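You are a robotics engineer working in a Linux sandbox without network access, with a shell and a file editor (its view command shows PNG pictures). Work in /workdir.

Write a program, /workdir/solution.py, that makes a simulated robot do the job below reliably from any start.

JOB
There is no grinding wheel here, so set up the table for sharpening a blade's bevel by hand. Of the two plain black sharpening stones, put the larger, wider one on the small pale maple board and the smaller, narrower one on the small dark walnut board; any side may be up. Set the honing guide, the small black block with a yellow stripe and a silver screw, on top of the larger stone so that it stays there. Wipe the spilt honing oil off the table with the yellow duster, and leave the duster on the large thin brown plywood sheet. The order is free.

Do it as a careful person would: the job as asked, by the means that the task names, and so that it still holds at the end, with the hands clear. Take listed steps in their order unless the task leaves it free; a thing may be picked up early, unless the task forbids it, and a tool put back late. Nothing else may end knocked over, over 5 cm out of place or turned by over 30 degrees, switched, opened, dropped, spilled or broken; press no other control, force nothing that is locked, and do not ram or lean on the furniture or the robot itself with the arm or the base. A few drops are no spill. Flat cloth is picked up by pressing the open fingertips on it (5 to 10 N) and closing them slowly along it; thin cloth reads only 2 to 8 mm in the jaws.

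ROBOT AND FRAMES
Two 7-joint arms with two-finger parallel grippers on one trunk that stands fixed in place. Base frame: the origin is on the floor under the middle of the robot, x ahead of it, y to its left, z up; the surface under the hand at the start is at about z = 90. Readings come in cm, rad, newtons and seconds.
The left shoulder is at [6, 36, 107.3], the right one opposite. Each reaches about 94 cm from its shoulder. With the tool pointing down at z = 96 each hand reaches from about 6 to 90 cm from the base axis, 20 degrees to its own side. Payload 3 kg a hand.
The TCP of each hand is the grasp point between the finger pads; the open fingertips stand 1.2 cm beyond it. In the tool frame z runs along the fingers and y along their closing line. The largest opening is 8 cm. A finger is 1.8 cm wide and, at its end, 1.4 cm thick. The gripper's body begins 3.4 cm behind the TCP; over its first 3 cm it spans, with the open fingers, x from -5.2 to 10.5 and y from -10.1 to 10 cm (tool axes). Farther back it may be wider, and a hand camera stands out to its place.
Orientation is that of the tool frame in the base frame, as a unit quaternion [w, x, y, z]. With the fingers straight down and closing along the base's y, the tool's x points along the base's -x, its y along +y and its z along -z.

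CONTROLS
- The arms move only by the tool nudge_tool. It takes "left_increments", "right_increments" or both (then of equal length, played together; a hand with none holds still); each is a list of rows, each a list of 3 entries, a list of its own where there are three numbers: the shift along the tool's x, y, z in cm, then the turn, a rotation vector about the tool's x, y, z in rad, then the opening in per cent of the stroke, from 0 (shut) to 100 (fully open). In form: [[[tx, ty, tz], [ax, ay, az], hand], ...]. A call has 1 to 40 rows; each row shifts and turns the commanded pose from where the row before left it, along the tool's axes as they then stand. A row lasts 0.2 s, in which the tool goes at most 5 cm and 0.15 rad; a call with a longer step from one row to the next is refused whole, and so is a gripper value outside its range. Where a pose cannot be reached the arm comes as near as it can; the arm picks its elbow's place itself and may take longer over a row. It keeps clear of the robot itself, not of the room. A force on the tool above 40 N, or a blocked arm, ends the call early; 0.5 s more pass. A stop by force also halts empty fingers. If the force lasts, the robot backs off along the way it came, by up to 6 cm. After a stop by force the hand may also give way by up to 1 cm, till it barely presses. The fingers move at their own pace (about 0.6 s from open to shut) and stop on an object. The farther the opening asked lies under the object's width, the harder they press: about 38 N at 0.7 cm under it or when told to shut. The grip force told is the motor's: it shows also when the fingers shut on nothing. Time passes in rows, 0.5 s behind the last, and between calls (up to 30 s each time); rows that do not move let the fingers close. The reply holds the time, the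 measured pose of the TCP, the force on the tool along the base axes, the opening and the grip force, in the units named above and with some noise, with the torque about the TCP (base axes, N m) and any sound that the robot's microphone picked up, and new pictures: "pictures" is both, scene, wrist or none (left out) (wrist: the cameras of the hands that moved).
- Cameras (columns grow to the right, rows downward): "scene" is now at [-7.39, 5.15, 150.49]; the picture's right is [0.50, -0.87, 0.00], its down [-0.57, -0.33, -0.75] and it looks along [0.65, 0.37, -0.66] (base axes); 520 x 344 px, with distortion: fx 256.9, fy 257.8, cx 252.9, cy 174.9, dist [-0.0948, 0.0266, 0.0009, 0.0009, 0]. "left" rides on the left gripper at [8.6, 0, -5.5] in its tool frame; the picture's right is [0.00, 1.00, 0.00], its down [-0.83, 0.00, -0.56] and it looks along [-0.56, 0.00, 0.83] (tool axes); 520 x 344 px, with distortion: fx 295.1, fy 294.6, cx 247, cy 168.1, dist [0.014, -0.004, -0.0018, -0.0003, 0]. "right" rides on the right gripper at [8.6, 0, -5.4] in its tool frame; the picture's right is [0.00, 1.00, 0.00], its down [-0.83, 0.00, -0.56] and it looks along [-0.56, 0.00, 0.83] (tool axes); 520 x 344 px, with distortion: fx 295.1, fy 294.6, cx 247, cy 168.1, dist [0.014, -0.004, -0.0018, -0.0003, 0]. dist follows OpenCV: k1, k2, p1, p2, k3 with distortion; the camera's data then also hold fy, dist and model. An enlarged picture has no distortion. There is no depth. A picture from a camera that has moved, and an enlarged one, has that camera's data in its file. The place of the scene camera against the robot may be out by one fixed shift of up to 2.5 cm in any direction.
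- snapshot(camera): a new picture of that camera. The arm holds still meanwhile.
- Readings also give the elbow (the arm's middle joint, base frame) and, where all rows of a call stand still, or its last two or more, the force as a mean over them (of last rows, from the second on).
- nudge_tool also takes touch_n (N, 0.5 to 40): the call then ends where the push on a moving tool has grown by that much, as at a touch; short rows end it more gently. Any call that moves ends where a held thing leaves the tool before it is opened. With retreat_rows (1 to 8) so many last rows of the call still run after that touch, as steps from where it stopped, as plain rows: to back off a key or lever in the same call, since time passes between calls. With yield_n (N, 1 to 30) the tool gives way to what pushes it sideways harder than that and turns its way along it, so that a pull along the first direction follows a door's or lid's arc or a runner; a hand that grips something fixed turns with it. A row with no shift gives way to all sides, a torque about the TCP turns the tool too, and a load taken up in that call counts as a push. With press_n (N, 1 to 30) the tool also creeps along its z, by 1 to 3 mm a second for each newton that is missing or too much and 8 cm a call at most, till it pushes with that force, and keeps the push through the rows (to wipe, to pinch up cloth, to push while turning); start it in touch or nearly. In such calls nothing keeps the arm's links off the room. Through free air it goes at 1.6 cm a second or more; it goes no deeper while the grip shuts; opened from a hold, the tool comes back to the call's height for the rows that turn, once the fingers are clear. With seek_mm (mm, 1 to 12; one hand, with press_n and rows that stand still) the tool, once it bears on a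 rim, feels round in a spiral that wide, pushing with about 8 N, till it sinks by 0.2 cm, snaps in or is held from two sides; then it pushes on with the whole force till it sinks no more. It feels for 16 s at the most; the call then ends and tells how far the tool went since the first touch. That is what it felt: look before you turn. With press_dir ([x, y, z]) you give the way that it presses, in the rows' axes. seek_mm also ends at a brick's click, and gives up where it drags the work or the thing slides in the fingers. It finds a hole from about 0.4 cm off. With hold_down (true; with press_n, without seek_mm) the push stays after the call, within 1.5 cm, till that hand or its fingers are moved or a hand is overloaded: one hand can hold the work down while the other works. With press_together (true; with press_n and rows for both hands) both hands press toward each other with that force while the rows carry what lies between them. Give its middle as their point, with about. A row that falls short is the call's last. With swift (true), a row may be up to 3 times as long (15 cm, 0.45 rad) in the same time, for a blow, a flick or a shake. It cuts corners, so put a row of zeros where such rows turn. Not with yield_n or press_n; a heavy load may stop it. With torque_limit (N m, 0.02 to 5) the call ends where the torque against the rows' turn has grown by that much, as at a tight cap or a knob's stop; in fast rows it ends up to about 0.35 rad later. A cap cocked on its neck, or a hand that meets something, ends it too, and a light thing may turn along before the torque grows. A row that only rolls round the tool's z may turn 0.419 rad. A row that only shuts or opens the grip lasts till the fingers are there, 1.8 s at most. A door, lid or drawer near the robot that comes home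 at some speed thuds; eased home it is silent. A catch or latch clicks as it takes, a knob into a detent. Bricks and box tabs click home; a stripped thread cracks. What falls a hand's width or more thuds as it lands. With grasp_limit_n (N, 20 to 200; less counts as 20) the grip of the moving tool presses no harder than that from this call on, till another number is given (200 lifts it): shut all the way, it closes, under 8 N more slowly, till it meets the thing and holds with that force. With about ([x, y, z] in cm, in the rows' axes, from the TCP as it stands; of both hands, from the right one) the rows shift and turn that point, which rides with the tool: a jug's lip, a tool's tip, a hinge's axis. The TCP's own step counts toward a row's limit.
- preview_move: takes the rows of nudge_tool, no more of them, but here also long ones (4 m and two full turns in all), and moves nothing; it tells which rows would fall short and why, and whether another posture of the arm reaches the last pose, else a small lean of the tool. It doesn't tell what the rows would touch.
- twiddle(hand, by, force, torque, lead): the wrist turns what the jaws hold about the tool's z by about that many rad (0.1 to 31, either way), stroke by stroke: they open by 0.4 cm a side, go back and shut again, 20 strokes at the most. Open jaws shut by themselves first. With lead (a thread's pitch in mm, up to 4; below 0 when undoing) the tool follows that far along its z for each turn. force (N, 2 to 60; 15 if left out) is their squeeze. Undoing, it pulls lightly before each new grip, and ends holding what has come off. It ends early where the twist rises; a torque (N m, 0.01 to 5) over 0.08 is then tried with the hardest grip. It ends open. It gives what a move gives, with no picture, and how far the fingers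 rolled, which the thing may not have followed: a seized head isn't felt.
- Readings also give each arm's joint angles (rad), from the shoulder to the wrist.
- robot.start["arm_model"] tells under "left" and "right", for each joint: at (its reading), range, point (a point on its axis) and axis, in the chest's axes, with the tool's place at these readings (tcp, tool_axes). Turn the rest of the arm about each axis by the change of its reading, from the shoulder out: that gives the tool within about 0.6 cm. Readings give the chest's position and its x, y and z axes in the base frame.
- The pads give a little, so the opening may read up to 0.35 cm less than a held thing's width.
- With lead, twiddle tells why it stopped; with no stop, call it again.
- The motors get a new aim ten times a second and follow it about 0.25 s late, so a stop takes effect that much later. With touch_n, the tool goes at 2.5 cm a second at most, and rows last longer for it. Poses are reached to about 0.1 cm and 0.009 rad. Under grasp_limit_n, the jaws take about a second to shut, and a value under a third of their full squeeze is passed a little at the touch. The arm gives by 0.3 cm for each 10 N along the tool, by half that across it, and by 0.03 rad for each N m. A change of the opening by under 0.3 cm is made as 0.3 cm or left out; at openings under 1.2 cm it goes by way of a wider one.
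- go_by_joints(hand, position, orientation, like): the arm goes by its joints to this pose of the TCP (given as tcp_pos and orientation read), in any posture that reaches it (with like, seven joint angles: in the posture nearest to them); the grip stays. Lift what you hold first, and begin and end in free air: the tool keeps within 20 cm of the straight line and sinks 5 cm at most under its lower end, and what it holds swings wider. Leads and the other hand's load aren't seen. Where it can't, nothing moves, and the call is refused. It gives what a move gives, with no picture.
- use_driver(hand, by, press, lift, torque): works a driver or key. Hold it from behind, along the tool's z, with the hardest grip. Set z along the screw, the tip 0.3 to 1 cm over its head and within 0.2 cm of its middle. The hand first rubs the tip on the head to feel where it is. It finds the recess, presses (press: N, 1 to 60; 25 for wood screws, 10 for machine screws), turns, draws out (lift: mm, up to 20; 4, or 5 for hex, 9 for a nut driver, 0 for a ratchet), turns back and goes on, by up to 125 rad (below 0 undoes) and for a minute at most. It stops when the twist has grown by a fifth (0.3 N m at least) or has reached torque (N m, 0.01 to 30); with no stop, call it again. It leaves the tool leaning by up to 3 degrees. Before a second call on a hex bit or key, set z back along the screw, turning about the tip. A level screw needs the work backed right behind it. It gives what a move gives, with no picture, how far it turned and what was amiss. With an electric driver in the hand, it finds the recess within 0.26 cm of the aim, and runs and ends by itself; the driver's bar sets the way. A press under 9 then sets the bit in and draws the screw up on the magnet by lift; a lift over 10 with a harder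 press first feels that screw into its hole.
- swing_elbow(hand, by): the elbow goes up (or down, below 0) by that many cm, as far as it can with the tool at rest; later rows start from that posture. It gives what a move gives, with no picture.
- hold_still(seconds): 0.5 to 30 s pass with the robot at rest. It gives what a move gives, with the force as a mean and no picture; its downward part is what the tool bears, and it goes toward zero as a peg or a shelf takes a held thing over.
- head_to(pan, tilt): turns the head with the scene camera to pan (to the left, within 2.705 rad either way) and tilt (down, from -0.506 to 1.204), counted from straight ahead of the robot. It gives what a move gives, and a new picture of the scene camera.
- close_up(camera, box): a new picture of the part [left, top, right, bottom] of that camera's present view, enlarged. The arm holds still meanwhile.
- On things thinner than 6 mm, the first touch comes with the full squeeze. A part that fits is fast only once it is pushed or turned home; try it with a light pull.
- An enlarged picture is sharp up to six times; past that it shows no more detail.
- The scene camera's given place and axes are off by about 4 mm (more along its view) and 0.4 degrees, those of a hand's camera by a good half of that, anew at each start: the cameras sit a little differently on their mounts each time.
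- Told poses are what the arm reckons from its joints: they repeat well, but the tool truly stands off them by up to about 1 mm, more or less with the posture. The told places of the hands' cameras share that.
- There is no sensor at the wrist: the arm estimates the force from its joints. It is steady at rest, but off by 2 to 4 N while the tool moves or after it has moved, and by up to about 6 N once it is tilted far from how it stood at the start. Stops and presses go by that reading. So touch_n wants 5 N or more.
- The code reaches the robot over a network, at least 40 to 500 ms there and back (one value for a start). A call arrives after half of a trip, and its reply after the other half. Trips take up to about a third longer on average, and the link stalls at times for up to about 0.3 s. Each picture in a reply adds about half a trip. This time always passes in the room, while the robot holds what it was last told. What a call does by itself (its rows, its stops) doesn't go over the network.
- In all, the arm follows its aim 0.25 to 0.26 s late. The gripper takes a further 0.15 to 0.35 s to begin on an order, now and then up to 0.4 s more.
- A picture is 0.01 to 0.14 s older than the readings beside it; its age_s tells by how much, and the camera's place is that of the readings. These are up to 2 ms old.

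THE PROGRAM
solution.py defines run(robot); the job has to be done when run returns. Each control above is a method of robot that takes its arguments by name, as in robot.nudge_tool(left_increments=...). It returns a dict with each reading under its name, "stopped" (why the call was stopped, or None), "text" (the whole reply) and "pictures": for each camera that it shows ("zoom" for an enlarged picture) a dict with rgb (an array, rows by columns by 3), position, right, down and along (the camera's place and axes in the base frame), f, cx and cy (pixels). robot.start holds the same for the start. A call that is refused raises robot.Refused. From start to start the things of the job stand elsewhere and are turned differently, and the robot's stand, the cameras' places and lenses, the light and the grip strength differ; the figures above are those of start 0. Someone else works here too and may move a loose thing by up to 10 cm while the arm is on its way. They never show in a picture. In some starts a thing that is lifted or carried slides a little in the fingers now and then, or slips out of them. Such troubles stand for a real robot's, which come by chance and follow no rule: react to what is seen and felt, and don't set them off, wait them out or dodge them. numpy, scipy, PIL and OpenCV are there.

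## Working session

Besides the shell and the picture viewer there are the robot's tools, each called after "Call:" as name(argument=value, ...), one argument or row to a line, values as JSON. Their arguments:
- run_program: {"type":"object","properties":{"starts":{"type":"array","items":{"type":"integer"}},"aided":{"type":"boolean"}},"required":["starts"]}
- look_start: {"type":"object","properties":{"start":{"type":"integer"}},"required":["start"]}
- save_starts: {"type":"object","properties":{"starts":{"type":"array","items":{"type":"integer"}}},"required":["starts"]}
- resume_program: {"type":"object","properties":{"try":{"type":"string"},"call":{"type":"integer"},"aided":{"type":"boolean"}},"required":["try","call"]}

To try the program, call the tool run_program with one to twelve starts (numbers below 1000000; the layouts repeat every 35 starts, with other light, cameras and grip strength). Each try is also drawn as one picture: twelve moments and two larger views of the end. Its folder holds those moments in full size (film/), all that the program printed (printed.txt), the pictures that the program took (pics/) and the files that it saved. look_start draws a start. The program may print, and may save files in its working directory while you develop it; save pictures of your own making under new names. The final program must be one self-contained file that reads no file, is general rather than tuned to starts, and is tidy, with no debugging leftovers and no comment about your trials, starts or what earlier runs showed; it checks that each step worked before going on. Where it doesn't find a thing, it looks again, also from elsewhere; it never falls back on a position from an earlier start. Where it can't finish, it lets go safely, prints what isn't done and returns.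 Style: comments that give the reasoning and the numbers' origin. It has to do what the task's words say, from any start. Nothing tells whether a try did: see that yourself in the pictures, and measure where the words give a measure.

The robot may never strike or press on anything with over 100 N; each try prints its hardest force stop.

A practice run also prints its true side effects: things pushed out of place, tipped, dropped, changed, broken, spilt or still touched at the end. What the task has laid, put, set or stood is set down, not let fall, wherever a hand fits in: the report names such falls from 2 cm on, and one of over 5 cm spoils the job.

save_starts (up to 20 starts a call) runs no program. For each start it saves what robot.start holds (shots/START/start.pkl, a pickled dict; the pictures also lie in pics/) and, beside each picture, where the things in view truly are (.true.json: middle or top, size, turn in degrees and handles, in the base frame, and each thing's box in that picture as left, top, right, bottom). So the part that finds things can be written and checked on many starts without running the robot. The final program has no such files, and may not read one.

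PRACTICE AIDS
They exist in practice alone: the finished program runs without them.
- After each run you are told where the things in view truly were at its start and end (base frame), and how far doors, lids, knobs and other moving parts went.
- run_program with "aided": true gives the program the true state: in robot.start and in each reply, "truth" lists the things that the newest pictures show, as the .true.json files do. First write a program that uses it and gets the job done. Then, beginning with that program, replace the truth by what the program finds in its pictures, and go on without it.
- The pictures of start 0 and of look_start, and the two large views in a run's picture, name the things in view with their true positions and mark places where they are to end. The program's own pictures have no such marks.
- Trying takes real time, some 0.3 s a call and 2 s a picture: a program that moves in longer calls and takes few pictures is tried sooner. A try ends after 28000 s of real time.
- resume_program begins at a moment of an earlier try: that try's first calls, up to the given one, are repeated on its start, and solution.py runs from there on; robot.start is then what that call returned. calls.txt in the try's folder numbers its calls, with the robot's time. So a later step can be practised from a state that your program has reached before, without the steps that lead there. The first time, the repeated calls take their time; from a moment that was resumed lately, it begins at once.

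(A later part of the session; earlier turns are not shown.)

```bash
cd /workdir/dev; cat p4_plan.py p5_motion.py
```

```text
# ------------------------------------------------------------------ planning

FINGER_ROOM = 2.6     # the jaws open by this much more than a block is wide
APPROACH = 8.0        # straight run along the fingers into and out of a grip
HOVER = 2.0           # a carried block passes this far over what is under it
TRAVEL = 119.0        # free travel: a stone with the guide on it ends at 107, and the tool may sag by 5
TILTS = np.radians([0, -12, 12, -22, 22, -31, 31, -39, 39])


@dataclass(frozen=True, eq=False)
class Grip:
    """A block in the fingers: its centre and axes in the tool frame."""
    block: Box
    width: float
    centre: np.ndarray
    axes: np.ndarray

    @classmethod
    def at(cls, pose, block, width):
        axes = tool_axes(pose)
        return cls(block, width, (block.centre - pose[:3]) @ axes, axes.T @ block.axes)

    @property
    def opening(self):
        return min(8.0, self.width + FINGER_ROOM)

    def level(self):
        """The tilt at which the block is level, and then its yaw less the tool's."""
        up = self.axes[:, 2]
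        tilt = np.arctan2(-up[0], -up[2])
        along = tool_axes([0, 0, 0, 0, tilt]) @ self.axes[:, 0]
        return tilt, np.arctan2(along[1], along[0])

    def poses(self, centres, yaws):
        """Tool poses, at those yaws, that hold the block level with its centre at those places."""
        poses = np.column_stack([centres, yaws, np.full(len(yaws), self.level()[0])])
        return shifted(poses, -tool_axes(poses) @ self.centre)

    def seen_at(self, pose):
        """The block as it would stand if let go at that pose."""
        centre = pose[:3] + tool_axes(pose) @ self.centre
        return replace(self.block, xy=centre[:2], yaw=pose[3] + self.level()[1],
                       foot=centre[2] - self.block.size[2] / 2)


@dataclass(frozen=True, eq=False)
class Spot:
    """Where a block may be set down; with a yaw, only lengthwise along that."""
    xy: np.ndarray
    height: float
    cost: float = 0.0
    yaw: float = None


def gap_cost(gap):
    """Under 0.5 cm is within what the cameras can be wrong by; from 2 cm on all is well."""
    return np.where(gap < 0.5, np.inf, 1.2 * np.maximum(0, 2.0 - gap))


def way_out(arm, pose):
    """Poses from a grip back along the fingers and up to the travelling height."""
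    near = backed_off(pose, APPROACH)
    return np.vstack([pose, between([pose, near, arm.raised(near, TRAVEL)], 2.5, 1)])


def tilt_cost(tilt):
    """Upright grips are the deepest; with the camera on the lower side it also sees less."""
    return np.abs(tilt) * np.where(tilt > 0, 2.8, 1.6)


def grasps(arm, block, obstacles):
    """All (cost, pose, grip) with which this arm can take the block from above."""
    options = []
    for quarter, tilt in product(range(4), TILTS):
        run, width = block.size[quarter % 2], block.size[1 - quarter % 2]
        if block.bulk.size[1 - quarter % 2] > 5.8:
            continue
        # As deep as leaves 0.8 cm between the block and the gripper's body (3.4 behind the
        # TCP) and 0.4 cm under the gripper, since a deep grip outlasts a little sliding.
        # A tilted hand gains depth by gripping a little to its own side of the middle.
        yaw, aside = block.yaw + quarter * np.pi / 2, min(0.8, 0.5 * run * abs(np.sin(tilt)))
        edges = [(run / 2, block.top), (run / 2 - 0.7, block.bulk.top)]
        least = max(z - (2.6 - (out - aside) * abs(np.sin(tilt))) / np.cos(tilt) for out, z in edges)
        height = max(least, block.top - 2.4, block.foot + lowest_point(tilt) + 0.4)
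        if block.top - height < 0.75:
            continue
        pose = arm.wound(shifted([*block.xy, height, yaw, tilt], -np.sign(tilt) * aside * heading(yaw)))
        grip, way = Grip.at(pose, block, width), way_out(arm, pose)
        cost = arm.solve(np.vstack([way, shifted(pose, 3 * UP)]))[1].max() + tilt_cost(tilt)
        if np.isfinite(cost):
            cost += gap_cost(obstacles.clearance(arm, way, grip.opening).min())
        if np.isfinite(cost):
            options.append((float(cost), pose, grip))
    return sorted(options, key=lambda option: option[0])


def best_placing(arm, grip, spots, obstacles, from_yaw):
    """(cost, tool pose) for setting the gripped block down on one of the spots, or None."""
    twist = grip.level()[1]
    rows = [(*spot.xy, spot.height + grip.block.size[2] / 2, yaw, spot.cost) for spot in spots
            for yaw in (from_yaw + np.arange(18) * np.pi / 9 if spot.yaw is None
                        else spot.yaw - twist + np.arange(2) * np.pi)]
    if not rows:
        return None
    rows = np.array(rows)
    poses = arm.wound(grip.poses(rows[:, :3], rows[:, 3]))
    cost = rows[:, 4] + arm.solve(shifted(poses, (HOVER + 1) * UP))[1] + 0.25 * np.abs(poses[:, 3] - from_yaw)
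    best = (np.inf, None)
    for i in np.argsort(cost)[:60]:
        if cost[i] >= best[0]:
            break
        leaving = way_out(arm, poses[i])
        if np.isfinite(arm.solve(leaving)[1]).all():
            gap = min(obstacles.clearance(arm, leaving, grip.opening).min(),
                      obstacles.clearance(arm, shifted(poses[i], HOVER * UP), grip.width, grip)[0] + 0.3)
            total = cost[i] + float(gap_cost(gap))
            if total < best[0]:
                best = (total, poses[i])
    return best if best[1] is not None else None


def best_move(arms, block, spots, boxes):
    """(cost, arm, grasp pose, grip, placing pose) for bringing the block to a spot, or None."""
    obstacles = Obstacles([box for box in boxes if box.name != block.name])
    options = sorted(((*option, arm) for arm in arms for option in grasps(arm, block, obstacles)),
                     key=lambda option: option[0])
    best = None
    for cost, pose, grip, arm in options:
        if best and cost >= best[0]:
            break
        placing = best_placing(arm, grip, spots, obstacles, pose[3])
        if placing and (not best or cost + placing[0] < best[0]):
            best = (cost + placing[0], arm, pose, grip, placing[1])
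    return best


def carrying_way(arm, grip, start, end, boxes, on_bench):
    """Poses from start to end that keep the block as low as it can pass, so that a slip is a
    short fall: straight or round a corner if there is room, else over the top of everything."""
    obstacles = Obstacles(boxes)
    hang = start[2] - grip.seen_at(start).foot
    boards = max([box.top for box in boxes if box.name in BOARD_SIZE], default=TABLE)
    tallest = max(box.bulk.top for box in boxes)
    run = end[:3] - start[:3]
    aside = np.cross(UP, run) / max(np.linalg.norm(run[:2]), 1e-6)
    for height in sorted({boards, TABLE + 4.5, (TABLE + tallest) / 2, tallest, tallest + 3}):
        level = max(height + HOVER + hang, start[2], end[2])
        first, last = (shifted(pose, (level - pose[2]) * UP) for pose in (start, end))
        if level - end[2] > 4:
            last = arm.raised(end, level) if np.isinf(arm.solve(last)[1][0]) else last
        if level - start[2] > 4:
            first = arm.raised(start, level) if np.isinf(arm.solve(first)[1][0]) else first
        for detour, share in [(0, 0.5)] + list(product((5, -5, 10, -10), (0.5, 0.25, 0.75))):
            corner = shifted(first + share * (last - first), detour * aside)
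            if detour and not on_bench(corner[:2]):
                continue
            way = [start, first, corner, last, end]
            steps = np.vstack([start, between(way, 1.5, 0.15)])
            if np.isinf(arm.solve(steps)[1]).any():
                continue
            gaps = obstacles.clearance(arm, steps, grip.width, grip)
            # Near either end a neighbour may stand closer than would do on the way.
            need = np.minimum(1.7, np.minimum(*(gaps[k] - 0.15 + 0.25 * np.linalg.norm(
                steps[:, :2] - steps[k, :2], axis=1) for k in (0, -1))))
            if (gaps >= need).all():
                return way[1:]
    return None


def best_cloth_pose(arm, places, obstacles, opening, from_yaw=None, strokes=((0, 0, 0),), fits=None):
    """(cost, pose) for working with the fingertips down on one of the places, or None.

    Each place is (x, y, height of the surface, cost). The pose has to do for all the strokes
    (offsets from it) as well; `fits` may rule poses out.
    """
    rows = np.array([(x, y, z + lowest_point(tilt), yaw, tilt, cost + 1.5 * tilt_cost(tilt))
                     for tilt in TILTS[TILTS < 0.25] for yaw in np.arange(18) * np.pi / 9
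                     for x, y, z, cost in places])
    if fits is not None:
        rows = rows[fits(rows[:, :5])]
    if not len(rows):
        return None
    poses = arm.wound(rows[:, :5])
    cost = rows[:, 5] + (0 if from_yaw is None else 0.25 * np.abs(poses[:, 3] - from_yaw))
    cost = cost + arm.solve(poses)[1]
    best = (np.inf, None)
    for i in np.argsort(cost)[:80]:
        if cost[i] >= best[0]:
            break
        way = np.vstack([between([poses[i], arm.raised(poses[i], TRAVEL + 6)], 3, 1)]
                        + [shifted(poses[i], stroke) for stroke in strokes])
        if np.isfinite(arm.solve(way)[1]).all():
            total = cost[i] + float(gap_cost(obstacles.clearance(arm, way, opening).min()))
            if total < best[0]:
                best = (total, poses[i])
    return best if best[1] is not None else None


# ------------------------------------------------------------------ moving

class Hand:
    """One hand of the robot: its moves, its jaws, its camera and its last readings."""

    def __init__(self, robot, name):
        self.robot, self.name, self.arm = robot, name, Arm(robot.start, name)
        self.reading = robot.start
        self.opening = 8.0            # what the jaws were last told
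        self.load = None              # a Grip, DUSTER or None
        self.yaw = 0.0
        self.start_bearing = self.arm.bearing(self.pose)

    def call(self, control, **arguments):
        reply = getattr(self.robot, control)(**arguments)
        if self.name + "_tcp_pos" in reply:
            self.reading = reply
            self.yaw = self.pose[3]
        return reply

    @property
    def axes(self):
        w, x, y, z = self.reading[self.name + "_orientation"]
        return Rotation.from_quat([x, y, z, w]).as_matrix()

    @property
    def pose(self):
        axes = self.axes
        yaw = self.yaw + wrap(np.arctan2(-axes[0, 1], axes[1, 1]) - self.yaw)
        tilt = np.arctan2(axes[:, 2] @ heading(yaw), -axes[2, 2])
        return np.array([*self.reading[self.name + "_tcp_pos"], yaw, tilt])

    @property
    def width(self):
        return self.reading[self.name + "_gripper_width"]

    def nudge(self, rows, **options):
        """Plays rows of (shift, turn, opening in cm); tells whether they ended at a touch."""
        rows = [[np.round(shift, 4).tolist(), np.round(turn, 5).tolist(), float(np.clip(cm * 12.5, 0, 100))]
                for shift, turn, cm in rows]
        why = self.call("nudge_tool", **{self.name + "_increments": rows}, **options)["stopped"]
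        touched = bool(why) and "touch_n" in options and "as was asked" in why
        if why and not touched:
            raise Trouble(f"the {self.name} hand {why}")
        return touched

    def move(self, *poses, step=4.0, turn=0.14, **options):
        """Goes straight from pose to pose; tells whether it ended early at a touch."""
        way = between([self.pose, *map(np.asarray, poses)], step, turn)
        for calls_left in range(int(np.ceil(len(way) / 36)), 0, -1):
            part, way = np.split(way, [int(np.ceil(len(way) / calls_left))])
            place, axes, rows = self.pose[:3], self.axes, []
            for pose, next_axes in zip(part, tool_axes(part)):
                rows.append(((pose[:3] - place) @ axes, Rotation.from_matrix(axes.T @ next_axes).as_rotvec(),
                             self.opening))
                place, axes = pose[:3], next_axes
            if self.nudge(self.within_limits(rows), **options):
                return True
            self.yaw = part[-1, 3]
            if "press_n" not in options and np.linalg.norm(self.pose[:3] - place) > 1.5:
                raise Trouble(f"the {self.name} hand fell short of where it was to go")
        return False

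    @staticmethod
    def within_limits(rows):
        """Splits any row that is over 5 cm or 0.15 rad, as a first row that also levels may be."""
        out = []
        for shift, turn, opening in rows:
            parts = int(max(np.linalg.norm(shift) / 4.9, np.linalg.norm(turn) / 0.148)) + 1
            out += [(shift / parts, turn / parts, opening)] * parts
        return out

    def jaws(self, opening, rows=1, **options):
        """Opens or shuts, evenly over so many rows, and waits for the fingers."""
        steps = np.linspace(min(self.opening, 8.0) if self.load is None else self.width, opening, rows + 1)[1:]
        self.opening = opening
        self.nudge([(np.zeros(3), np.zeros(3), cm) for cm in [*steps, opening, opening]], **options)

    def rise(self):
        """Up to the travelling height, first along the fingers if they are down among things."""
        pose = self.pose
        if pose[2] < TRAVEL - 1:
            near = backed_off(pose, min(APPROACH, max(0.0, TRAVEL - 8 - pose[2])))
            self.move(near, self.arm.raised(near, TRAVEL), step=3.0)

    def travel(self, pose):
        """The empty hand goes, high up, to the pose, arriving in the posture that was planned for."""
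        self.rise()
        x, y, z, w = Rotation.from_matrix(tool_axes(pose)).as_quat().tolist()
        try:
            reply = self.call("go_by_joints", hand=self.name, position=pose[:3].tolist(), orientation=[w, x, y, z],
                              like=self.arm.solve(pose)[0][0].tolist())
        except self.robot.Refused:
            self.move(pose)
            return
        if reply["stopped"]:
            raise Trouble(f"the {self.name} hand {reply['stopped']}")
        self.yaw = pose[3]

    def look(self):
        return View(self.call("snapshot", camera=self.name)["pictures"][self.name], self)

    def perch(self, bearing=None, yaw=None, tilt=0.0, distance=50.0):
        """A pose high over the bench; 50 cm out, the elbow stands right over the shoulder."""
        bearing = self.start_bearing if bearing is None else bearing
        xy = (self.arm.shoulder + distance * heading(bearing))[:2]
        return self.arm.wound([*xy, 131.0, bearing if yaw is None else yaw, tilt])

    def make_room(self, places):
        """Swings out just far enough for the other arm to work at these places."""
        side = self.arm.side
        needed = max(side * self.start_bearing, (side * self.arm.bearing(np.array(places))).max() + 0.85)
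        if side * self.arm.bearing(self.pose) < needed - 0.05 or self.pose[2] < 128 \
                or self.arm.distance(self.pose) > 55:
            self.travel(self.perch(side * needed))
```

```bash
cd /workdir/dev; cat p6_job.py
```

```text
# ------------------------------------------------------------------ the job

class Job:
    def __init__(self, robot):
        self.robot = robot
        self.hands = {name: Hand(robot, name) for name in HANDS}
        self.arms = [hand.arm for hand in self.hands.values()]
        self.things = {}              # blocks and boards by name
        self.cloth = None
        self.oil = None               # what is left of the oil
        self.spill = None             # the oil as first seen
        self.bench = None             # outline of a part of the bench top that is surely there
        self.surveyed = False         # has nothing been handled since the last survey?

    def others(self, name):
        return [box for box in self.things.values() if box.name != name]

    def take_turn(self, arm, places):
        """The hand of that arm, once the other one is out of its way."""
        self.surveyed = False
        for hand in self.hands.values():
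            if hand.arm is not arm:
                hand.make_room([place[:2] for place in places])
        return self.hands[arm.hand]

    def on_bench(self, xy):
        return cv2.pointPolygonTest(self.bench, tuple(map(float, xy)), True) > -1.0

    # ---- what is done and what comes next

    def in_place(self, name):
        block, under = self.things[name], self.things[BELONGS_ON[name]]
        if abs(block.foot - under.top) > 0.5:
            return False
        if name == GUIDE:
            return under.inset(block.xy) > 0.5
        return under.inset(block.corners()).min() > 0

    def duster_in_place(self):
        return np.mean(self.things[PLYWOOD].inset(self.cloth.points) > -0.5) > 0.93

    def undone(self):
        if self.cloth is None:
            return ["anything: the things of the job were not all found"]
        return ([f"the {name} is not on the {BELONGS_ON[name]}" for name in BLOCK_SIZE if not self.in_place(name)]
                + ["oil is left on the bench"] * bool(self.oil.area)
                + ["the duster is not on the plywood"] * (not self.duster_in_place()))

    def next_step(self):
        """The duster comes first: it may lie over a board, and no stack is there yet to be
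        brushed by it. Only blocks that stand in its way are dealt with before."""
        if self.oil.area or not self.duster_in_place():
            for name in (LARGE, SMALL, GUIDE):
                if self.hinders_duster(self.things[name]):
                    return self.clear_away(name)
            plan = self.plan_duster(list(self.things.values()))
            if plan:
                return self.use_duster(*plan)
            for name in (LARGE, SMALL, GUIDE):
                if self.plan_duster(self.others(name)):
                    return self.clear_away(name)
            for name in (LARGE, SMALL):
                if not self.in_place(name):
                    return self.clear_away(name)
            raise Trouble("there is no way to handle the duster")
        for name in (SMALL, LARGE, GUIDE):
            if not self.in_place(name):
                return self.bring_home(name)

    # ---- places for blocks

    def home_spots(self, name):
        under = self.things[BELONGS_ON[name]]
        if name == GUIDE:
            # Lengthwise on the stone there is most leeway along the guide, where it can slide.
            return [Spot(under.xy, under.top, 4 * abs(skew), under.yaw + skew) for skew in (0, -0.3, 0.3, -0.6, 0.6)]
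        block, spots = self.things[name], []
        for offset, yaw in product(product((0, -2, 2, -3.5, 3.5), (0, -1.2, 1.2)), np.arange(12) * np.pi / 12):
            put = replace(block, xy=under.xy + under.axes[:2, :2] @ offset, yaw=under.yaw + yaw)
            if under.inset(put.corners()).min() > 1.0:
                spots.append(Spot(put.xy, under.top, 0.5 * np.linalg.norm(offset), put.yaw))
        return self.with_room_for_guide(spots) if name == LARGE else spots

    def with_room_for_guide(self, spots):
        """The spots for the larger stone, each charged with what it would take to put the guide on it."""
        guide, height = self.things[GUIDE], self.things[LARGE].size[2]
        obstacles = Obstacles([box for box in self.others(GUIDE) if box.name != LARGE])
        tops = np.array([(*spot.xy, spot.height + height + 2.3 + HOVER + 1, spot.yaw) for spot in spots])
        extra = np.full(len(spots), 6.0)
        for arm in self.arms:
            direct = {}
            for cost, pose, _ in grasps(arm, guide, obstacles):
                direct.setdefault(pose[4], cost)
            for tilt, flip in product(TILTS[:5], (0, np.pi)):
                poses = arm.wound(np.column_stack([tops[:, :3], tops[:, 3] + flip, np.full(len(tops), tilt)]))
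                extra = np.minimum(extra, direct.get(tilt, 3 + tilt_cost(tilt)) + arm.solve(poses)[1])
        return [replace(spot, cost=spot.cost + more) for spot, more in zip(spots, extra - extra.min())]

    def parking_spots(self, name):
        """Bare places on the bench, well away from all other things and from the duster's work."""
        block, spots = self.things[name], []
        low, high = self.bench.reshape(-1, 2).min(0), self.bench.reshape(-1, 2).max(0)
        for xy in product(np.arange(low[0], high[0], 2.0), np.arange(low[1], high[1], 2.0)):
            put = replace(block, xy=np.array(xy), foot=TABLE)
            if not self.on_bench(xy) or self.hinders_duster(put, 1.5):
                continue
            gaps = [-box.inset(put.xy) - np.hypot(*block.size[:2]) / 2 for box in self.others(name)]
            if min(gaps) > 1.0:
                spots.append(Spot(put.xy, TABLE, 0.03 * np.linalg.norm(put.xy - block.xy) + 0.3 * max(0, 5 - min(gaps))))
        return spots

    def relay_spots(self, name):
        """Parking places at which the arm nearer to the block's goal can take it over."""
        block, goal = self.things[name], self.things[BELONGS_ON[name]]
        arm = min(self.arms, key=lambda arm: arm.distance(goal.xy))
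        spots = [replace(spot, yaw=arm.bearing(spot.xy) + skew) for spot in self.parking_spots(name)
                 for skew in (0, -0.4, 0.4) if np.linalg.norm(spot.xy - block.xy) > 4]
        if not spots:
            return []
        taking = np.full(len(spots), np.inf)
        for tilt in TILTS[:5]:
            poses = arm.wound([(*spot.xy, TABLE + block.size[2] - 1, spot.yaw, tilt) for spot in spots])
            high = [arm.raised(backed_off(pose, APPROACH), TRAVEL) for pose in poses]
            taking = np.minimum(taking, arm.solve(poses)[1] + arm.solve(high)[1] + tilt_cost(tilt))
        return [replace(spot, cost=spot.cost + cost) for spot, cost in zip(spots, taking) if np.isfinite(cost)]

    def hinders_duster(self, block, spare=0.0):
        """Could the cloth sweep the block over? Held by its middle it spreads some 10 cm, and the
        strokes go 1.5 cm beyond the oil."""
        if not self.oil.area and self.duster_in_place():
            return False
        return (self.cloth.distance(block) < 3.0 + spare
                or self.things[PLYWOOD].inset(block.xy) > -1.0 - spare
                or bool(self.oil.area) and self.oil.distance(block) < 11.0 + spare)

    def clear_away(self, name):
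        """Out of the duster's way: straight to its board if that is out of the way too."""
        def home(name):
            block, under = self.things[name], self.things[BELONGS_ON[name]]
            if name == GUIDE or self.cloth.distance(under) < 1.0:
                return []
            spots = self.home_spots(name)
            put = [replace(block, xy=spot.xy, yaw=spot.yaw, foot=spot.height) for spot in spots]
            return [spot for spot, box in zip(spots, put) if not self.hinders_duster(box, 1.0)]

        plan = None if self.in_place(name) else best_move(self.arms, self.things[name], home(name), self.others(name))
        staying = [box for box in self.others(name) if box.name in BOARD_SIZE or not self.hinders_duster(box)]
        if plan and self.plan_duster(staying + [plan[3].seen_at(plan[4])]):
            return self.move_block(name, home)
        return self.move_block(name, self.parking_spots)

    def bring_home(self, name):
        under = self.things[BELONGS_ON[name]]
        for other in self.others(name):
            stray = other.name in BLOCK_SIZE and other is not under and not self.in_place(other.name)
            if stray and under.inset(other.xy) > 0:
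                return self.move_block(other.name, self.home_spots if other.name != GUIDE else self.parking_spots,
                                       self.parking_spots)
        return self.move_block(name, self.home_spots, self.relay_spots)

    # ---- moving a block

    def move_block(self, name, *choices):
        """Brings the block to a spot from the first of the choices that is within reach."""
        block, guide = self.things[name], self.things[GUIDE]
        if name != GUIDE and guide.foot > block.top - 0.5 and block.inset(guide.xy) > -1:
            return self.move_block(GUIDE, self.parking_spots)
        for spots in choices:
            plan = best_move(self.arms, block, spots(name), self.others(name))
            if plan:
                break
        else:
            raise Trouble(f"there is no way to move the {name}")
        _, arm, grasp, grip, placing = plan
        hand = self.take_turn(arm, [grasp, placing])
        if self.pick_up(hand, grasp, grip):
            self.set_down(hand, spots, placing)

    def pick_up(self, hand, grasp, grip):
        """False if the block is no longer where the plan had it, so that a new one is needed."""
        name = grip.block.name

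        def follow():
            """Looks, and shifts the grasp with the block; false if that is too far for the plan."""
            block = self.look_at(hand, name)
            turn = wrap(block.yaw - grip.block.yaw, np.pi)
            pose = shifted(grasp, block.centre - grasp[:3] + turned(turn) @ (grasp[:3] - grip.block.centre))
            pose[3] += turn
            clear = Obstacles(self.others(name)).clearance(hand.arm, way_out(hand.arm, pose), grip.opening).min()
            near = np.linalg.norm(block.centre - grip.block.centre) < 2 and abs(turn) < 0.25
            return pose if near and block.size == grip.block.size and clear > 0.4 else None

        hand.travel(hand.arm.raised(backed_off(grasp, APPROACH), TRAVEL))
        if (pose := follow()) is None:
            return False
        hand.opening = grip.opening
        hand.move(backed_off(pose, APPROACH), step=3.0)
        if (pose := follow()) is None:
            return False
        if hand.move(backed_off(pose, APPROACH - 1.5), pose, step=0.5, touch_n=8):
            raise Trouble(f"the fingers met something on their way to the {name}")
        if (last := follow()) is None or np.linalg.norm(last[:3] - pose[:3]) > 0.9:
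            hand.rise()
            return False
        hand.jaws(grip.width - 0.9, rows=5)
        if abs(hand.width - grip.width + 0.1) > 0.4:
            hand.jaws(grip.opening, rows=4)
            raise Trouble(f"the jaws found something other than the {name}")
        hand.opening = 0.0
        hand.load = self.grip_as_shut(hand, grip)
        hand.move(shifted(pose, HOVER * UP), step=0.7)
        self.check_load(hand)
        return True

    def grip_as_shut(self, hand, grip):
        """The jaws have centred the block and squared it to themselves."""
        found = Grip.at(hand.pose, self.things[grip.block.name], grip.width)
        return replace(grip, centre=found.centre * (1, 0, 1))

    def check_load(self, hand):
        if abs(hand.width - hand.load.width + 0.1) > 0.5:
            raise Trouble(f"the {hand.load.block.name} has slipped out of the fingers")

    def set_down(self, hand, spots, placing):
        name = hand.load.block.name
        for _ in range(5):
            self.carry(hand, shifted(placing, HOVER * UP))
            self.look_while_holding(hand)
            choice = best_placing(hand.arm, hand.load, spots(name), Obstacles(self.others(name)), placing[3])
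            if choice is None:
                raise Trouble(f"the place for the {name} is out of reach now")
            off, placing = choice[1] - placing, choice[1]
            if np.linalg.norm(off[:3]) < 1.0 and np.linalg.norm(off[3:]) < 0.15:
                break
        else:
            raise Trouble(f"the place for the {name} does not stay put")
        hand.move(shifted(placing, 0.9 * UP), step=0.6)
        self.let_go(hand, placing)
        self.look_at(hand, name)
        hand.rise()

    def carry(self, hand, pose):
        way = carrying_way(hand.arm, hand.load, hand.pose, pose, self.others(hand.load.block.name), self.on_bench)
        if way is None:
            raise Trouble(f"there is no way to carry the {hand.load.block.name}")
        hand.move(*way, step=2.5, turn=0.12)
        self.check_load(hand)

    def let_go(self, hand, placing):
        """Lowers the block till it stands, opens slowly so that it can settle, and draws back."""
        grip, deepest = hand.load, shifted(placing, -1.2 * UP)
        for _ in range(6):
            before = hand.pose[2]
            if not hand.move(deepest, step=0.15, touch_n=6):
                raise Trouble(f"there is nothing under the {grip.block.name}")
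            # The force reading wanders by some newtons, so an early touch counts only if it repeats.
            if hand.pose[2] < placing[2] + 0.25 or before - hand.pose[2] < 0.3:
                break
        self.check_load(hand)
        pose = hand.pose
        hand.jaws(grip.width + 0.6, rows=3)
        hand.load = None
        self.things[grip.block.name] = replace(grip.seen_at(pose), foot=grip.seen_at(placing).foot)
        hand.jaws(grip.opening, rows=2)
        hand.move(backed_off(pose, 4), backed_off(pose, APPROACH), step=1.0)

    # ---- the duster

    def strokes(self, yaw=0.0):
        """Corners of a back-and-forth path over the oil, 1.5 cm beyond it, as offsets from its middle."""
        local = (self.oil.points - self.oil.xy) @ turned(yaw)[:2, :2]
        low, high = local.min(0) - 1.5, local.max(0) + 1.5
        lanes = np.linspace(low[0], high[0], int(np.ceil((high[0] - low[0]) / 1.8)) + 1)
        ends = [(x, y, 0) for i, x in enumerate(lanes) for y in (low[1], high[1])[::1 - 2 * (i % 2)]]
        return np.array(ends) @ turned(yaw).T

    def plan_pinch(self, arm, boxes):
        """The pinch nearest the cloth's middle with both fingertips on cloth at one height."""
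        boards = [box for box in boxes if box.name in BOARD_SIZE]
        offsets = [np.zeros(2)] + [r * heading(arm.bearing(self.cloth.xy) + np.pi + a)[:2]
                                   for r in (2, 4, 6, 8) for a in (0, -0.6, 0.6)]
        places = [(*(self.cloth.xy + d), support_height(self.cloth.xy + d, boards) + 0.3, 0.45 * np.linalg.norm(d))
                  for d in offsets]

        def fits(poses):
            feet = np.array(list(product((-1.5, 1.5), (-6.0, 0.0, 6.0), (0.0,))))
            feet = poses[:, None, :3] + feet @ turned(poses[:, 3]).transpose(0, 2, 1)
            return self.cloth.covers(feet).all(1) & (np.ptp(support_height(feet[..., :2], boards), axis=1) == 0)

        raised = [box for box in boxes if box.name in BLOCK_SIZE or box.inset(self.cloth.xy) < 0]
        return best_cloth_pose(arm, places, Obstacles(raised), 8.0, fits=fits)

    def plan_laying(self, arm, boxes, from_yaw):
        """On the plywood; if that is out of this arm's reach, on the wiped place for the other one."""
        sheet = self.things[PLYWOOD]
        inward = -heading(arm.bearing(sheet.xy))[:2]
        places = [(*(sheet.xy + r * inward), sheet.top + 1.5, 0.8 * r) for r in (0, 1.5, 3)]
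        if np.linalg.norm(self.cloth.xy - self.spill.xy) > 8:
            places.append((*self.spill.xy, TABLE + 1.5, 8.0))
        return best_cloth_pose(arm, places, Obstacles([box for box in boxes if box.name != PLYWOOD]), 5.0, from_yaw)

    def plan_duster(self, boxes):
        """(arm, pinch pose, wiping pose or None, laying pose) by the better arm, or None."""
        best = (np.inf, None)
        for arm in self.arms:
            if not (pinch := self.plan_pinch(arm, boxes)):
                continue
            wipe = (0.0, None)
            if self.oil.area:
                reach = np.linalg.norm(self.oil.points - self.oil.xy, axis=1).max() + 2.5
                wipe = best_cloth_pose(arm, [(*self.oil.xy, TABLE + 0.8, 0)], Obstacles(boxes), 1.0, pinch[1][3],
                                       reach * heading(np.arange(8) * np.pi / 4))
            lay = wipe and self.plan_laying(arm, boxes, (pinch[1] if wipe[1] is None else wipe[1])[3])
            if lay and pinch[0] + wipe[0] + lay[0] < best[0]:
                best = (pinch[0] + wipe[0] + lay[0], (arm, pinch[1], wipe[1], lay[1]))
        return best[1]

    def use_duster(self, arm, pinch, wipe, lay):
        hand = self.take_turn(arm, [pose for pose in (pinch, wipe, lay) if pose is not None])
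        cloth = self.cloth
        hand.opening = 8.0
        hand.travel(arm.raised(pinch, TRAVEL))
        hand.jaws(8.0)
        for height in (None, pinch[2] + 14):
            if height:
                hand.move(arm.raised(pinch, height))
            if not self.duster_still_there(hand):
                return
        self.pinch_up(hand, pinch)
        # Half the cloth's diagonal hangs down, and as much more as the pinch is off its middle.
        hang = CLOTH_RADIUS + np.linalg.norm(pinch[:2] - cloth.xy)
        height = max(box.bulk.top for box in self.things.values()) + hang + 2
        self.lift_cloth(hand, height)
        if wipe is not None:
            self.lower_cloth(hand, wipe, height)
            self.wipe(hand, wipe)
            self.lift_cloth(hand, height)
        self.lower_cloth(hand, lay, height)
        hand.jaws(5.0, rows=3)
        hand.load = None
        hand.move(shifted(hand.pose, 2 * UP), arm.raised(lay, TRAVEL + 4), step=2.5)
        self.survey()

    def down(self, hand):
        """Straight down, in the tool's axes."""
        return (-hand.axes[2]).round(4).tolist()

    def pinch_up(self, hand, pinch):
        hand.move(shifted(pinch, 3 * UP), step=3.0)
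        hand.move(shifted(pinch, -0.6 * UP), step=0.3, touch_n=6)
        press = {"press_n": 7, "press_dir": self.down(hand)}
        hand.nudge([(np.zeros(3), np.zeros(3), cm) for cm in [8.0] * 4 + [*np.linspace(7.6, 0, 20)] + [0.0] * 3], **press)
        hand.opening, hand.load = 0.0, DUSTER

    def check_cloth(self, hand):
        if hand.width < 0.12:
            raise Trouble("the duster is not in the fingers")

    def lift_cloth(self, hand, height):
        pose = hand.pose
        hand.move(shifted(pose, 2 * UP), hand.arm.raised(pose, height), step=2.0)
        self.check_cloth(hand)

    def lower_cloth(self, hand, pose, height):
        """Over the place, high enough for the cloth to hang clear of all, then down onto it."""
        hand.move(hand.arm.raised(pose, height), step=3.0)
        self.check_cloth(hand)
        hand.move(shifted(pose, 3 * UP), step=2.5)
        hand.move(pose, step=0.4, touch_n=6)
        self.check_cloth(hand)

    def wipe(self, hand, pose):
        press = {"press_n": 6, "press_dir": self.down(hand)}
        hand.nudge([(np.zeros(3), np.zeros(3), 0.0)] * 3, **press)
        for part in np.array_split(self.strokes(pose[3]), 2):
            level = shifted(pose, (hand.pose[2] - pose[2]) * UP)
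            hand.move(*(shifted(level, stroke) for stroke in part), step=1.5, **press)
            self.check_cloth(hand)
        self.oil = Patch([], self.oil.cell)

    # ---- the whole

    def recover(self):
        """After any trouble: whatever is still held is set down, and both hands come up."""
        for hand in self.hands.values():
            hand.call("hold_still", seconds=0.5)
            grip = hand.load
            if isinstance(grip, Grip) and abs(hand.width - grip.width) < 1.0:
                self.put_aside(hand)
            elif grip == DUSTER and hand.width > 0.12:
                pose = hand.pose
                hand.move(shifted(pose, (TABLE + 5 - pose[2]) * UP), step=1.0, touch_n=8)
            if hand.load is not None:
                hand.jaws(min(8.0, hand.width + FINGER_ROOM), rows=3)
                hand.load = None
            hand.rise()

    def put_aside(self, hand):
        name = hand.load.block.name
        self.things[name] = hand.load.seen_at(hand.pose)
        choice = best_placing(hand.arm, hand.load, self.parking_spots(name), Obstacles(self.others(name)), hand.pose[3])
        placing = choice[1] if choice else shifted(hand.pose, (TABLE - self.things[name].foot) * UP)
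        hand.move(shifted(hand.pose, HOVER * UP), step=1.0)
        if choice:
            self.carry(hand, shifted(placing, HOVER * UP))
        self.let_go(hand, placing)

    def work(self):
        troubles, unsure = 0, True
        for _ in range(40):
            try:
                if unsure:
                    self.recover()
                    self.survey()
                    unsure = False
                if self.undone():
                    self.next_step()
                elif self.surveyed:
                    return
                else:
                    self.survey()
            except (Trouble, self.robot.Refused) as trouble:
                print(f"Trouble: {trouble}.")
                troubles, unsure = troubles + 1, True
                if troubles > 9:
                    break
        self.recover()


def run(robot):
    job = Job(robot)
    job.work()
    for item in job.undone():
        print(f"Not done: {item}.")
```

```bash
cd /workdir/dev; cat hook_log.py hook_truth.py hook_data.py b_truth.sh b_data.sh vt.py lg.py par.sh t_v4.py
```

```text
# ---------------- development only
import pickle, time, inspect
_T0=time.time(); _LOG=[]; _TR=[]
def _pr(*a): _TR.append(" ".join(map(str,a)))
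class _Spy:
    def __init__(s,robot): s._r=robot; s.start=robot.start; s.Refused=robot.Refused; s.truth=robot.start.get('truth'); s.last=dict(robot.start); s.n=0; s.keep('start',robot.start)
    def keep(s,tag,r,extra=None):
        for cam,p in (r.get('pictures') or {}).items():
            q=dict(p); q['rgb']=cv2.imencode('.png',p['rgb'][...,::-1])[1]
            _LOG.append(dict(tag=tag,n=s.n,cam=cam,pic=q,truth=r.get('truth'),reading={k:v for k,v in s.last.items() if k not in('pictures','truth','text')},extra=extra))
    def __getattr__(s,name):
        f=getattr(s._r,name)
        def g(**k):
            st=[fr.function for fr in inspect.stack()[1:9] if fr.function not in('call','nudge','move','g','run','work','next_step','_run','<module>')]
            tag='<'.join(st[:3]); s.n+=1
            try: r=f(**k)
            except s.Refused as e: _pr(s.n,name,tag,'REFUSED',e); raise
            s.last.update(r)
            if r.get('pictures'):
                s.truth=r.get('truth'); h=_JOB.hands.get(k.get('camera'))
                ld=h.load if h else None
                s.keep(tag,r,dict(load=(ld.block.name,ld.block.size,ld.width,ld.centre,ld.axes) if isinstance(ld,Grip) else ld,things={n:(b.size,b.xy,b.yaw,b.foot) for n,b in _JOB.things.items()}))
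            h='left' if 'left_increments' in k or k.get('hand')=='left' else 'right'
            if 't' in r and name!='hold_still':
                o=r[h+'_orientation']
                _pr(f"{s.n} t{r['t']:.0f} w{time.time()-_T0:.0f} {h[0]} {name[:5]} {tag} p{r[h+'_tcp_pos']} F{r[h+'_force']} w{r[h+'_gripper_width']} el{r[h+'_elbow']} q4 {r[h+'_joint angles'][3]}",(r['stopped'] or '')[:150], *[l for l in r['text'].split('\n') if 'sound' in l or 'hear' in l])
            return r
        return g
_run=run
_init=Job.__init__
def _i(self,robot):
    global _JOB; _JOB=self; _init(self,robot)
Job.__init__=_i
def run(robot):
    try: _run(_Spy(robot))
    finally: pickle.dump(_LOG,open("log.pkl","wb")); open("trace.txt","w").write("\n".join(_TR))

_NAMES={'honing guide':GUIDE,'figured maple sample':MAPLE,'walnut cover plate':WALNUT,'thin plywood offcut':PLYWOOD}
def _absorb(job,skip=None):
    for t in job.robot.truth:
        n=t['name']
        if n=='yellow duster':
            c=np.array(t['corners'],np.float32)[:,:2].copy(); hull=cv2.convexHull(c)
            pts=[(x,y) for x in np.arange(c[:,0].min(),c[:,0].max(),.5) for y in np.arange(c[:,1].min(),c[:,1].max(),.5) if cv2.pointPolygonTest(hull,(float(x),float(y)),False)>0]
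            job.cloth=Patch(pts,.5)
        name=_NAMES.get(n)
        if n=='sharpening stone': name=LARGE if max(t['size'])>10.65 else SMALL
        if not name or name==skip: continue
        if name in BOARD_SIZE: job.things[name]=Box(name,BOARD_SIZE[name],np.array(t['centre'][:2]),np.radians(t['yaw']+90),t['foot_top_z'][0])
        else:
            if t['tilt']>3: print('TILTED',t)
            job.things[name]=Box(name,BLOCK_SIZE[name],np.array(t['centre'][:2]),np.radians(t['yaw']),t['foot_top_z'][0])
def _survey(self):
    for hand in self.hands.values():
        if hand.pose[2]<110: hand.rise()
    for hand in sorted(self.hands.values(),key=lambda h:h.arm.side*(h.arm.bearing(h.pose)-h.start_bearing)):
        hand.opening=8.0
        hand.travel(hand.perch(yaw=0.55))
    for hand in self.hands.values():
        for k,(yaw,tilt) in enumerate(((0.55,0),(-0.55,0),(0,-0.5))):
            if k: hand.move(hand.perch(yaw=yaw,tilt=tilt,distance=50+8*tilt))
            hand.look(); _absorb(self)
    if self.spill is None:
        sheet=[t for t in self.robot.start['truth'] if 'duster' in t['name']][0]
        c=np.array(sheet['own_corners'])[:,:2]; e=c[2]-c[1]; a=np.round((np.arctan2(e[1],e[0])-0.148)/(np.pi/4))*np.pi/4
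        cs=[k for k in range(8) if 0]
        cc=np.array(sheet['centre'][:2]); a=0 if cc[1]>50 else -np.pi/4
        o=cc+turned(a)[:2,:2]@[-15.4,-18.5]
        self.spill=self.oil=Patch([o+d for d in product(np.arange(-3,3,.25),repeat=2) if np.hypot(*d)<3],.25)
        pts=[b.xy for b in self.things.values()]+[self.cloth.xy,o]
        self.bench=cv2.convexHull(np.array(pts,np.float32))
    self.surveyed=True
def _look_at(self,hand,name):
    hand.look(); _absorb(self); return self.things[name]
def _lwh(self,hand):
    hand.look(); _absorb(self,hand.load.block.name)
    b=hand.load.seen_at(hand.pose); _pr('held est',b.centre.round(2),round(np.degrees(b.yaw)),[(t['centre'],t['yaw'],t['tilt']) for t in self.robot.truth if 'size' in t and np.linalg.norm(t['centre']-b.centre)<4])
def _dst(self,hand):
    old=self.cloth; hand.look(); _absorb(self); return np.linalg.norm(old.xy-self.cloth.xy)<1.5
Job.survey=_survey; Job.look_at=_look_at; Job.look_while_holding=_lwh; Job.duster_still_there=_dst

def _work(self):
    for hand in self.hands.values():
        hand.travel(_station(hand,52,.3,-.1))
    for hand in self.hands.values():
        for k,st in enumerate(((52,.3,-.1),(46,-.7,-.1),(38,0,-.35))):
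            if k: hand.move(_station(hand,*st))
            hand.look()
def _station(hand,d,dy,t):
    b=hand.start_bearing
    return hand.arm.wound([*(hand.arm.shoulder+d*heading(b))[:2],134,b/2+hand.arm.side*dy,t])
Job.work=_work
Job.undone=lambda s:[]
cd /workdir; cat dev/p1_geom.py dev/p2_arm.py dev/p3_stub.py dev/p4_plan.py dev/p5_motion.py dev/p6_job.py dev/hook_log.py dev/hook_truth.py > solution.py
cd /workdir; cat dev/p1_geom.py dev/p2_arm.py dev/p3_stub.py dev/p4_plan.py dev/p5_motion.py dev/p6_job.py dev/hook_log.py dev/hook_data.py > solution.py
"""helpers for vision development"""
import sys,glob,os,time,json,pickle
sys.path.insert(0,'/workdir/dev')
from lg import *
def build(*parts):
    src=''.join(open(f'/workdir/dev/{p}.py').read() for p in parts)
    return src
NAMES={'honing guide':'honing guide','figured maple sample':'maple board','walnut cover plate':'walnut board','thin plywood offcut':'plywood sheet'}
def tboxes(truth,G):
    out={}
    for t in truth or []:
        n=t['name']; name=NAMES.get(n)
        if n=='sharpening stone': name=G['LARGE'] if max(t['size'])>10.65 else G['SMALL']
        if not name: continue
        if name in G['BOARD_SIZE']: out[name]=G['Box'](name,G['BOARD_SIZE'][name],np.array(t['centre'][:2]),np.radians(t['yaw']+90),t['foot_top_z'][0])
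        else: out[name]=G['Box'](name,G['BLOCK_SIZE'][name],np.array(t['centre'][:2]),np.radians(t['yaw']),t['foot_top_z'][0])
    return out
def survey_sets():
    return sorted([os.path.basename(d) for d in glob.glob('/workdir/runs/00[56]_*')],key=lambda s:int(s.split('start')[1]))
def oil_of(truth):
    d=[t for t in truth if 'duster' in t['name']][0]; cc=np.array(d['centre'][:2]); a=0 if cc[1]>50 else -np.pi/4
    R=np.array([[np.cos(a),-np.sin(a)],[np.sin(a),np.cos(a)]]); return cc+R@[-15.4,-18.5]
from types import SimpleNamespace as NS
from scipy.spatial.transform import Rotation as _R
def mkhand(e):
    r=e['reading']; c=e['cam']; q=r[c+'_orientation']
    return NS(width=r[c+'_gripper_width'],pose=np.array(r[c+'_tcp_pos']),axes=_R.from_quat([*q[1:],q[0]]).as_matrix(),name=c)
def crop(e,v,boxes,S=4,half=130,cols=((0,255,0),(255,0,0),(0,128,255)),G=None):
    im=cv2.undistort(e['pic']['rgb'],v.lens,np.array(e['pic']['dist'])); c=v.project(boxes[0].centre)
    im=im.copy(); im[~v.valid]//=2
    M=np.array([[S,0,half-S*c[0]],[0,S,half-S*c[1]]]); im=cv2.warpAffine(im,M,(2*half,2*half),flags=cv2.INTER_CUBIC)
    im=(255*(im/255.)**.7).astype(np.uint8)
    for b,col in zip(boxes,cols):
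        uv=np.clip((v.project(b.corners())-c)*S+half,-5000,5000)
        cv2.polylines(im,[cv2.convexHull(uv.astype(np.int32))],True,col,1)
    return im
def balanced(E,G):
    V=[G['View'](e['pic'],mkhand(e)) for e in E]; T={}
    for c in ('left','right'):
        vs=[v for v,e in zip(V,E) if e['cam']==c]
        if vs: T[c]=G['bench_tint'](vs)
        for v in vs: v.balance(T[c])
    return V,T
import pickle,cv2,numpy as np
def load_log(d):
    L=pickle.load(open(f'/workdir/runs/{d}/log.pkl','rb'))
    for e in L:
        e['pic']['rgb']=np.ascontiguousarray(cv2.imdecode(e['pic']['rgb'],1)[...,::-1])
    return L
def sheet(ims,out,cols=4,sc=1.0,labels=None):
    o=[]
    for k,im in enumerate(ims):
        if im.ndim==2: im=np.dstack([im]*3)
        im=np.ascontiguousarray(np.clip(im,0,255).astype(np.uint8)[...,::-1])
        if sc!=1: im=cv2.resize(im,None,fx=sc,fy=sc,interpolation=cv2.INTER_AREA if sc<1 else cv2.INTER_CUBIC)
        if labels: cv2.putText(im,str(labels[k]),(3,12),0,0.4,(0,255,255),1)
        o.append(im)
    h=max(i.shape[0] for i in o); w=max(i.shape[1] for i in o)
    rows=(len(o)+cols-1)//cols
    M=np.zeros((rows*h,cols*w,3),np.uint8)
    for k,i in enumerate(o): M[k//cols*h:k//cols*h+i.shape[0],k%cols*w:k%cols*w+i.shape[1]]=i
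    cv2.imwrite('/workdir/view/'+out,M)
cd /workdir/dev; export OMP_NUM_THREADS=1 OPENBLAS_NUM_THREADS=1; python3 "$@" 0 2 > /tmp/a.txt 2>&1 & cd /workdir/dev; python3 "$@" 1 2 > /tmp/b.txt 2>&1; wait; cat /tmp/a.txt /tmp/b.txt
from vt import *
exec(build('p1_geom','p2_arm','p3_vision'))
sets=survey_sets()[int(sys.argv[-2])::int(sys.argv[-1])]
_rf=Finder.refit; M={}
def rf(s,b):
    f=_rf(s,b); M[b.name]=f; return f
Finder.refit=rf
for d in sets:
    L=load_log(d); B=tboxes(L[0]['truth'],globals()); E=L[(1 if sys.argv[1]=='all' else 3):9]; t0=time.time()
    V,_=balanced(E,globals()); S=Scene(); un=S.read(V); out=d[9:]
    for n in B:
        g=S.things.get(n)
        out+=' |%s '%n[:2]+('%.2f/%.0f e%.1f a%.0f%s'%(M[n].merit,M[n].found,np.linalg.norm(g.xy-B[n].xy),abs(np.degrees(wrap(g.yaw-B[n].yaw,np.pi))),'' if g.size==B[n].size and abs(g.foot-B[n].foot)<.2 else ' MODE') if g else 'MISS')
    du=[t for t in L[0]['truth'] if 'duster' in t['name']][0]
    print(out,'|du %.0f e%.1f'%(S.cloth.area,np.linalg.norm(S.cloth.xy-du['centre'][:2])),'oil %.0f e%.1f'%(S.oil.area,np.linalg.norm(S.oil.xy-oil_of(L[0]['truth']))),list(un),'%.0fs'%(time.time()-t0),flush=True)
```

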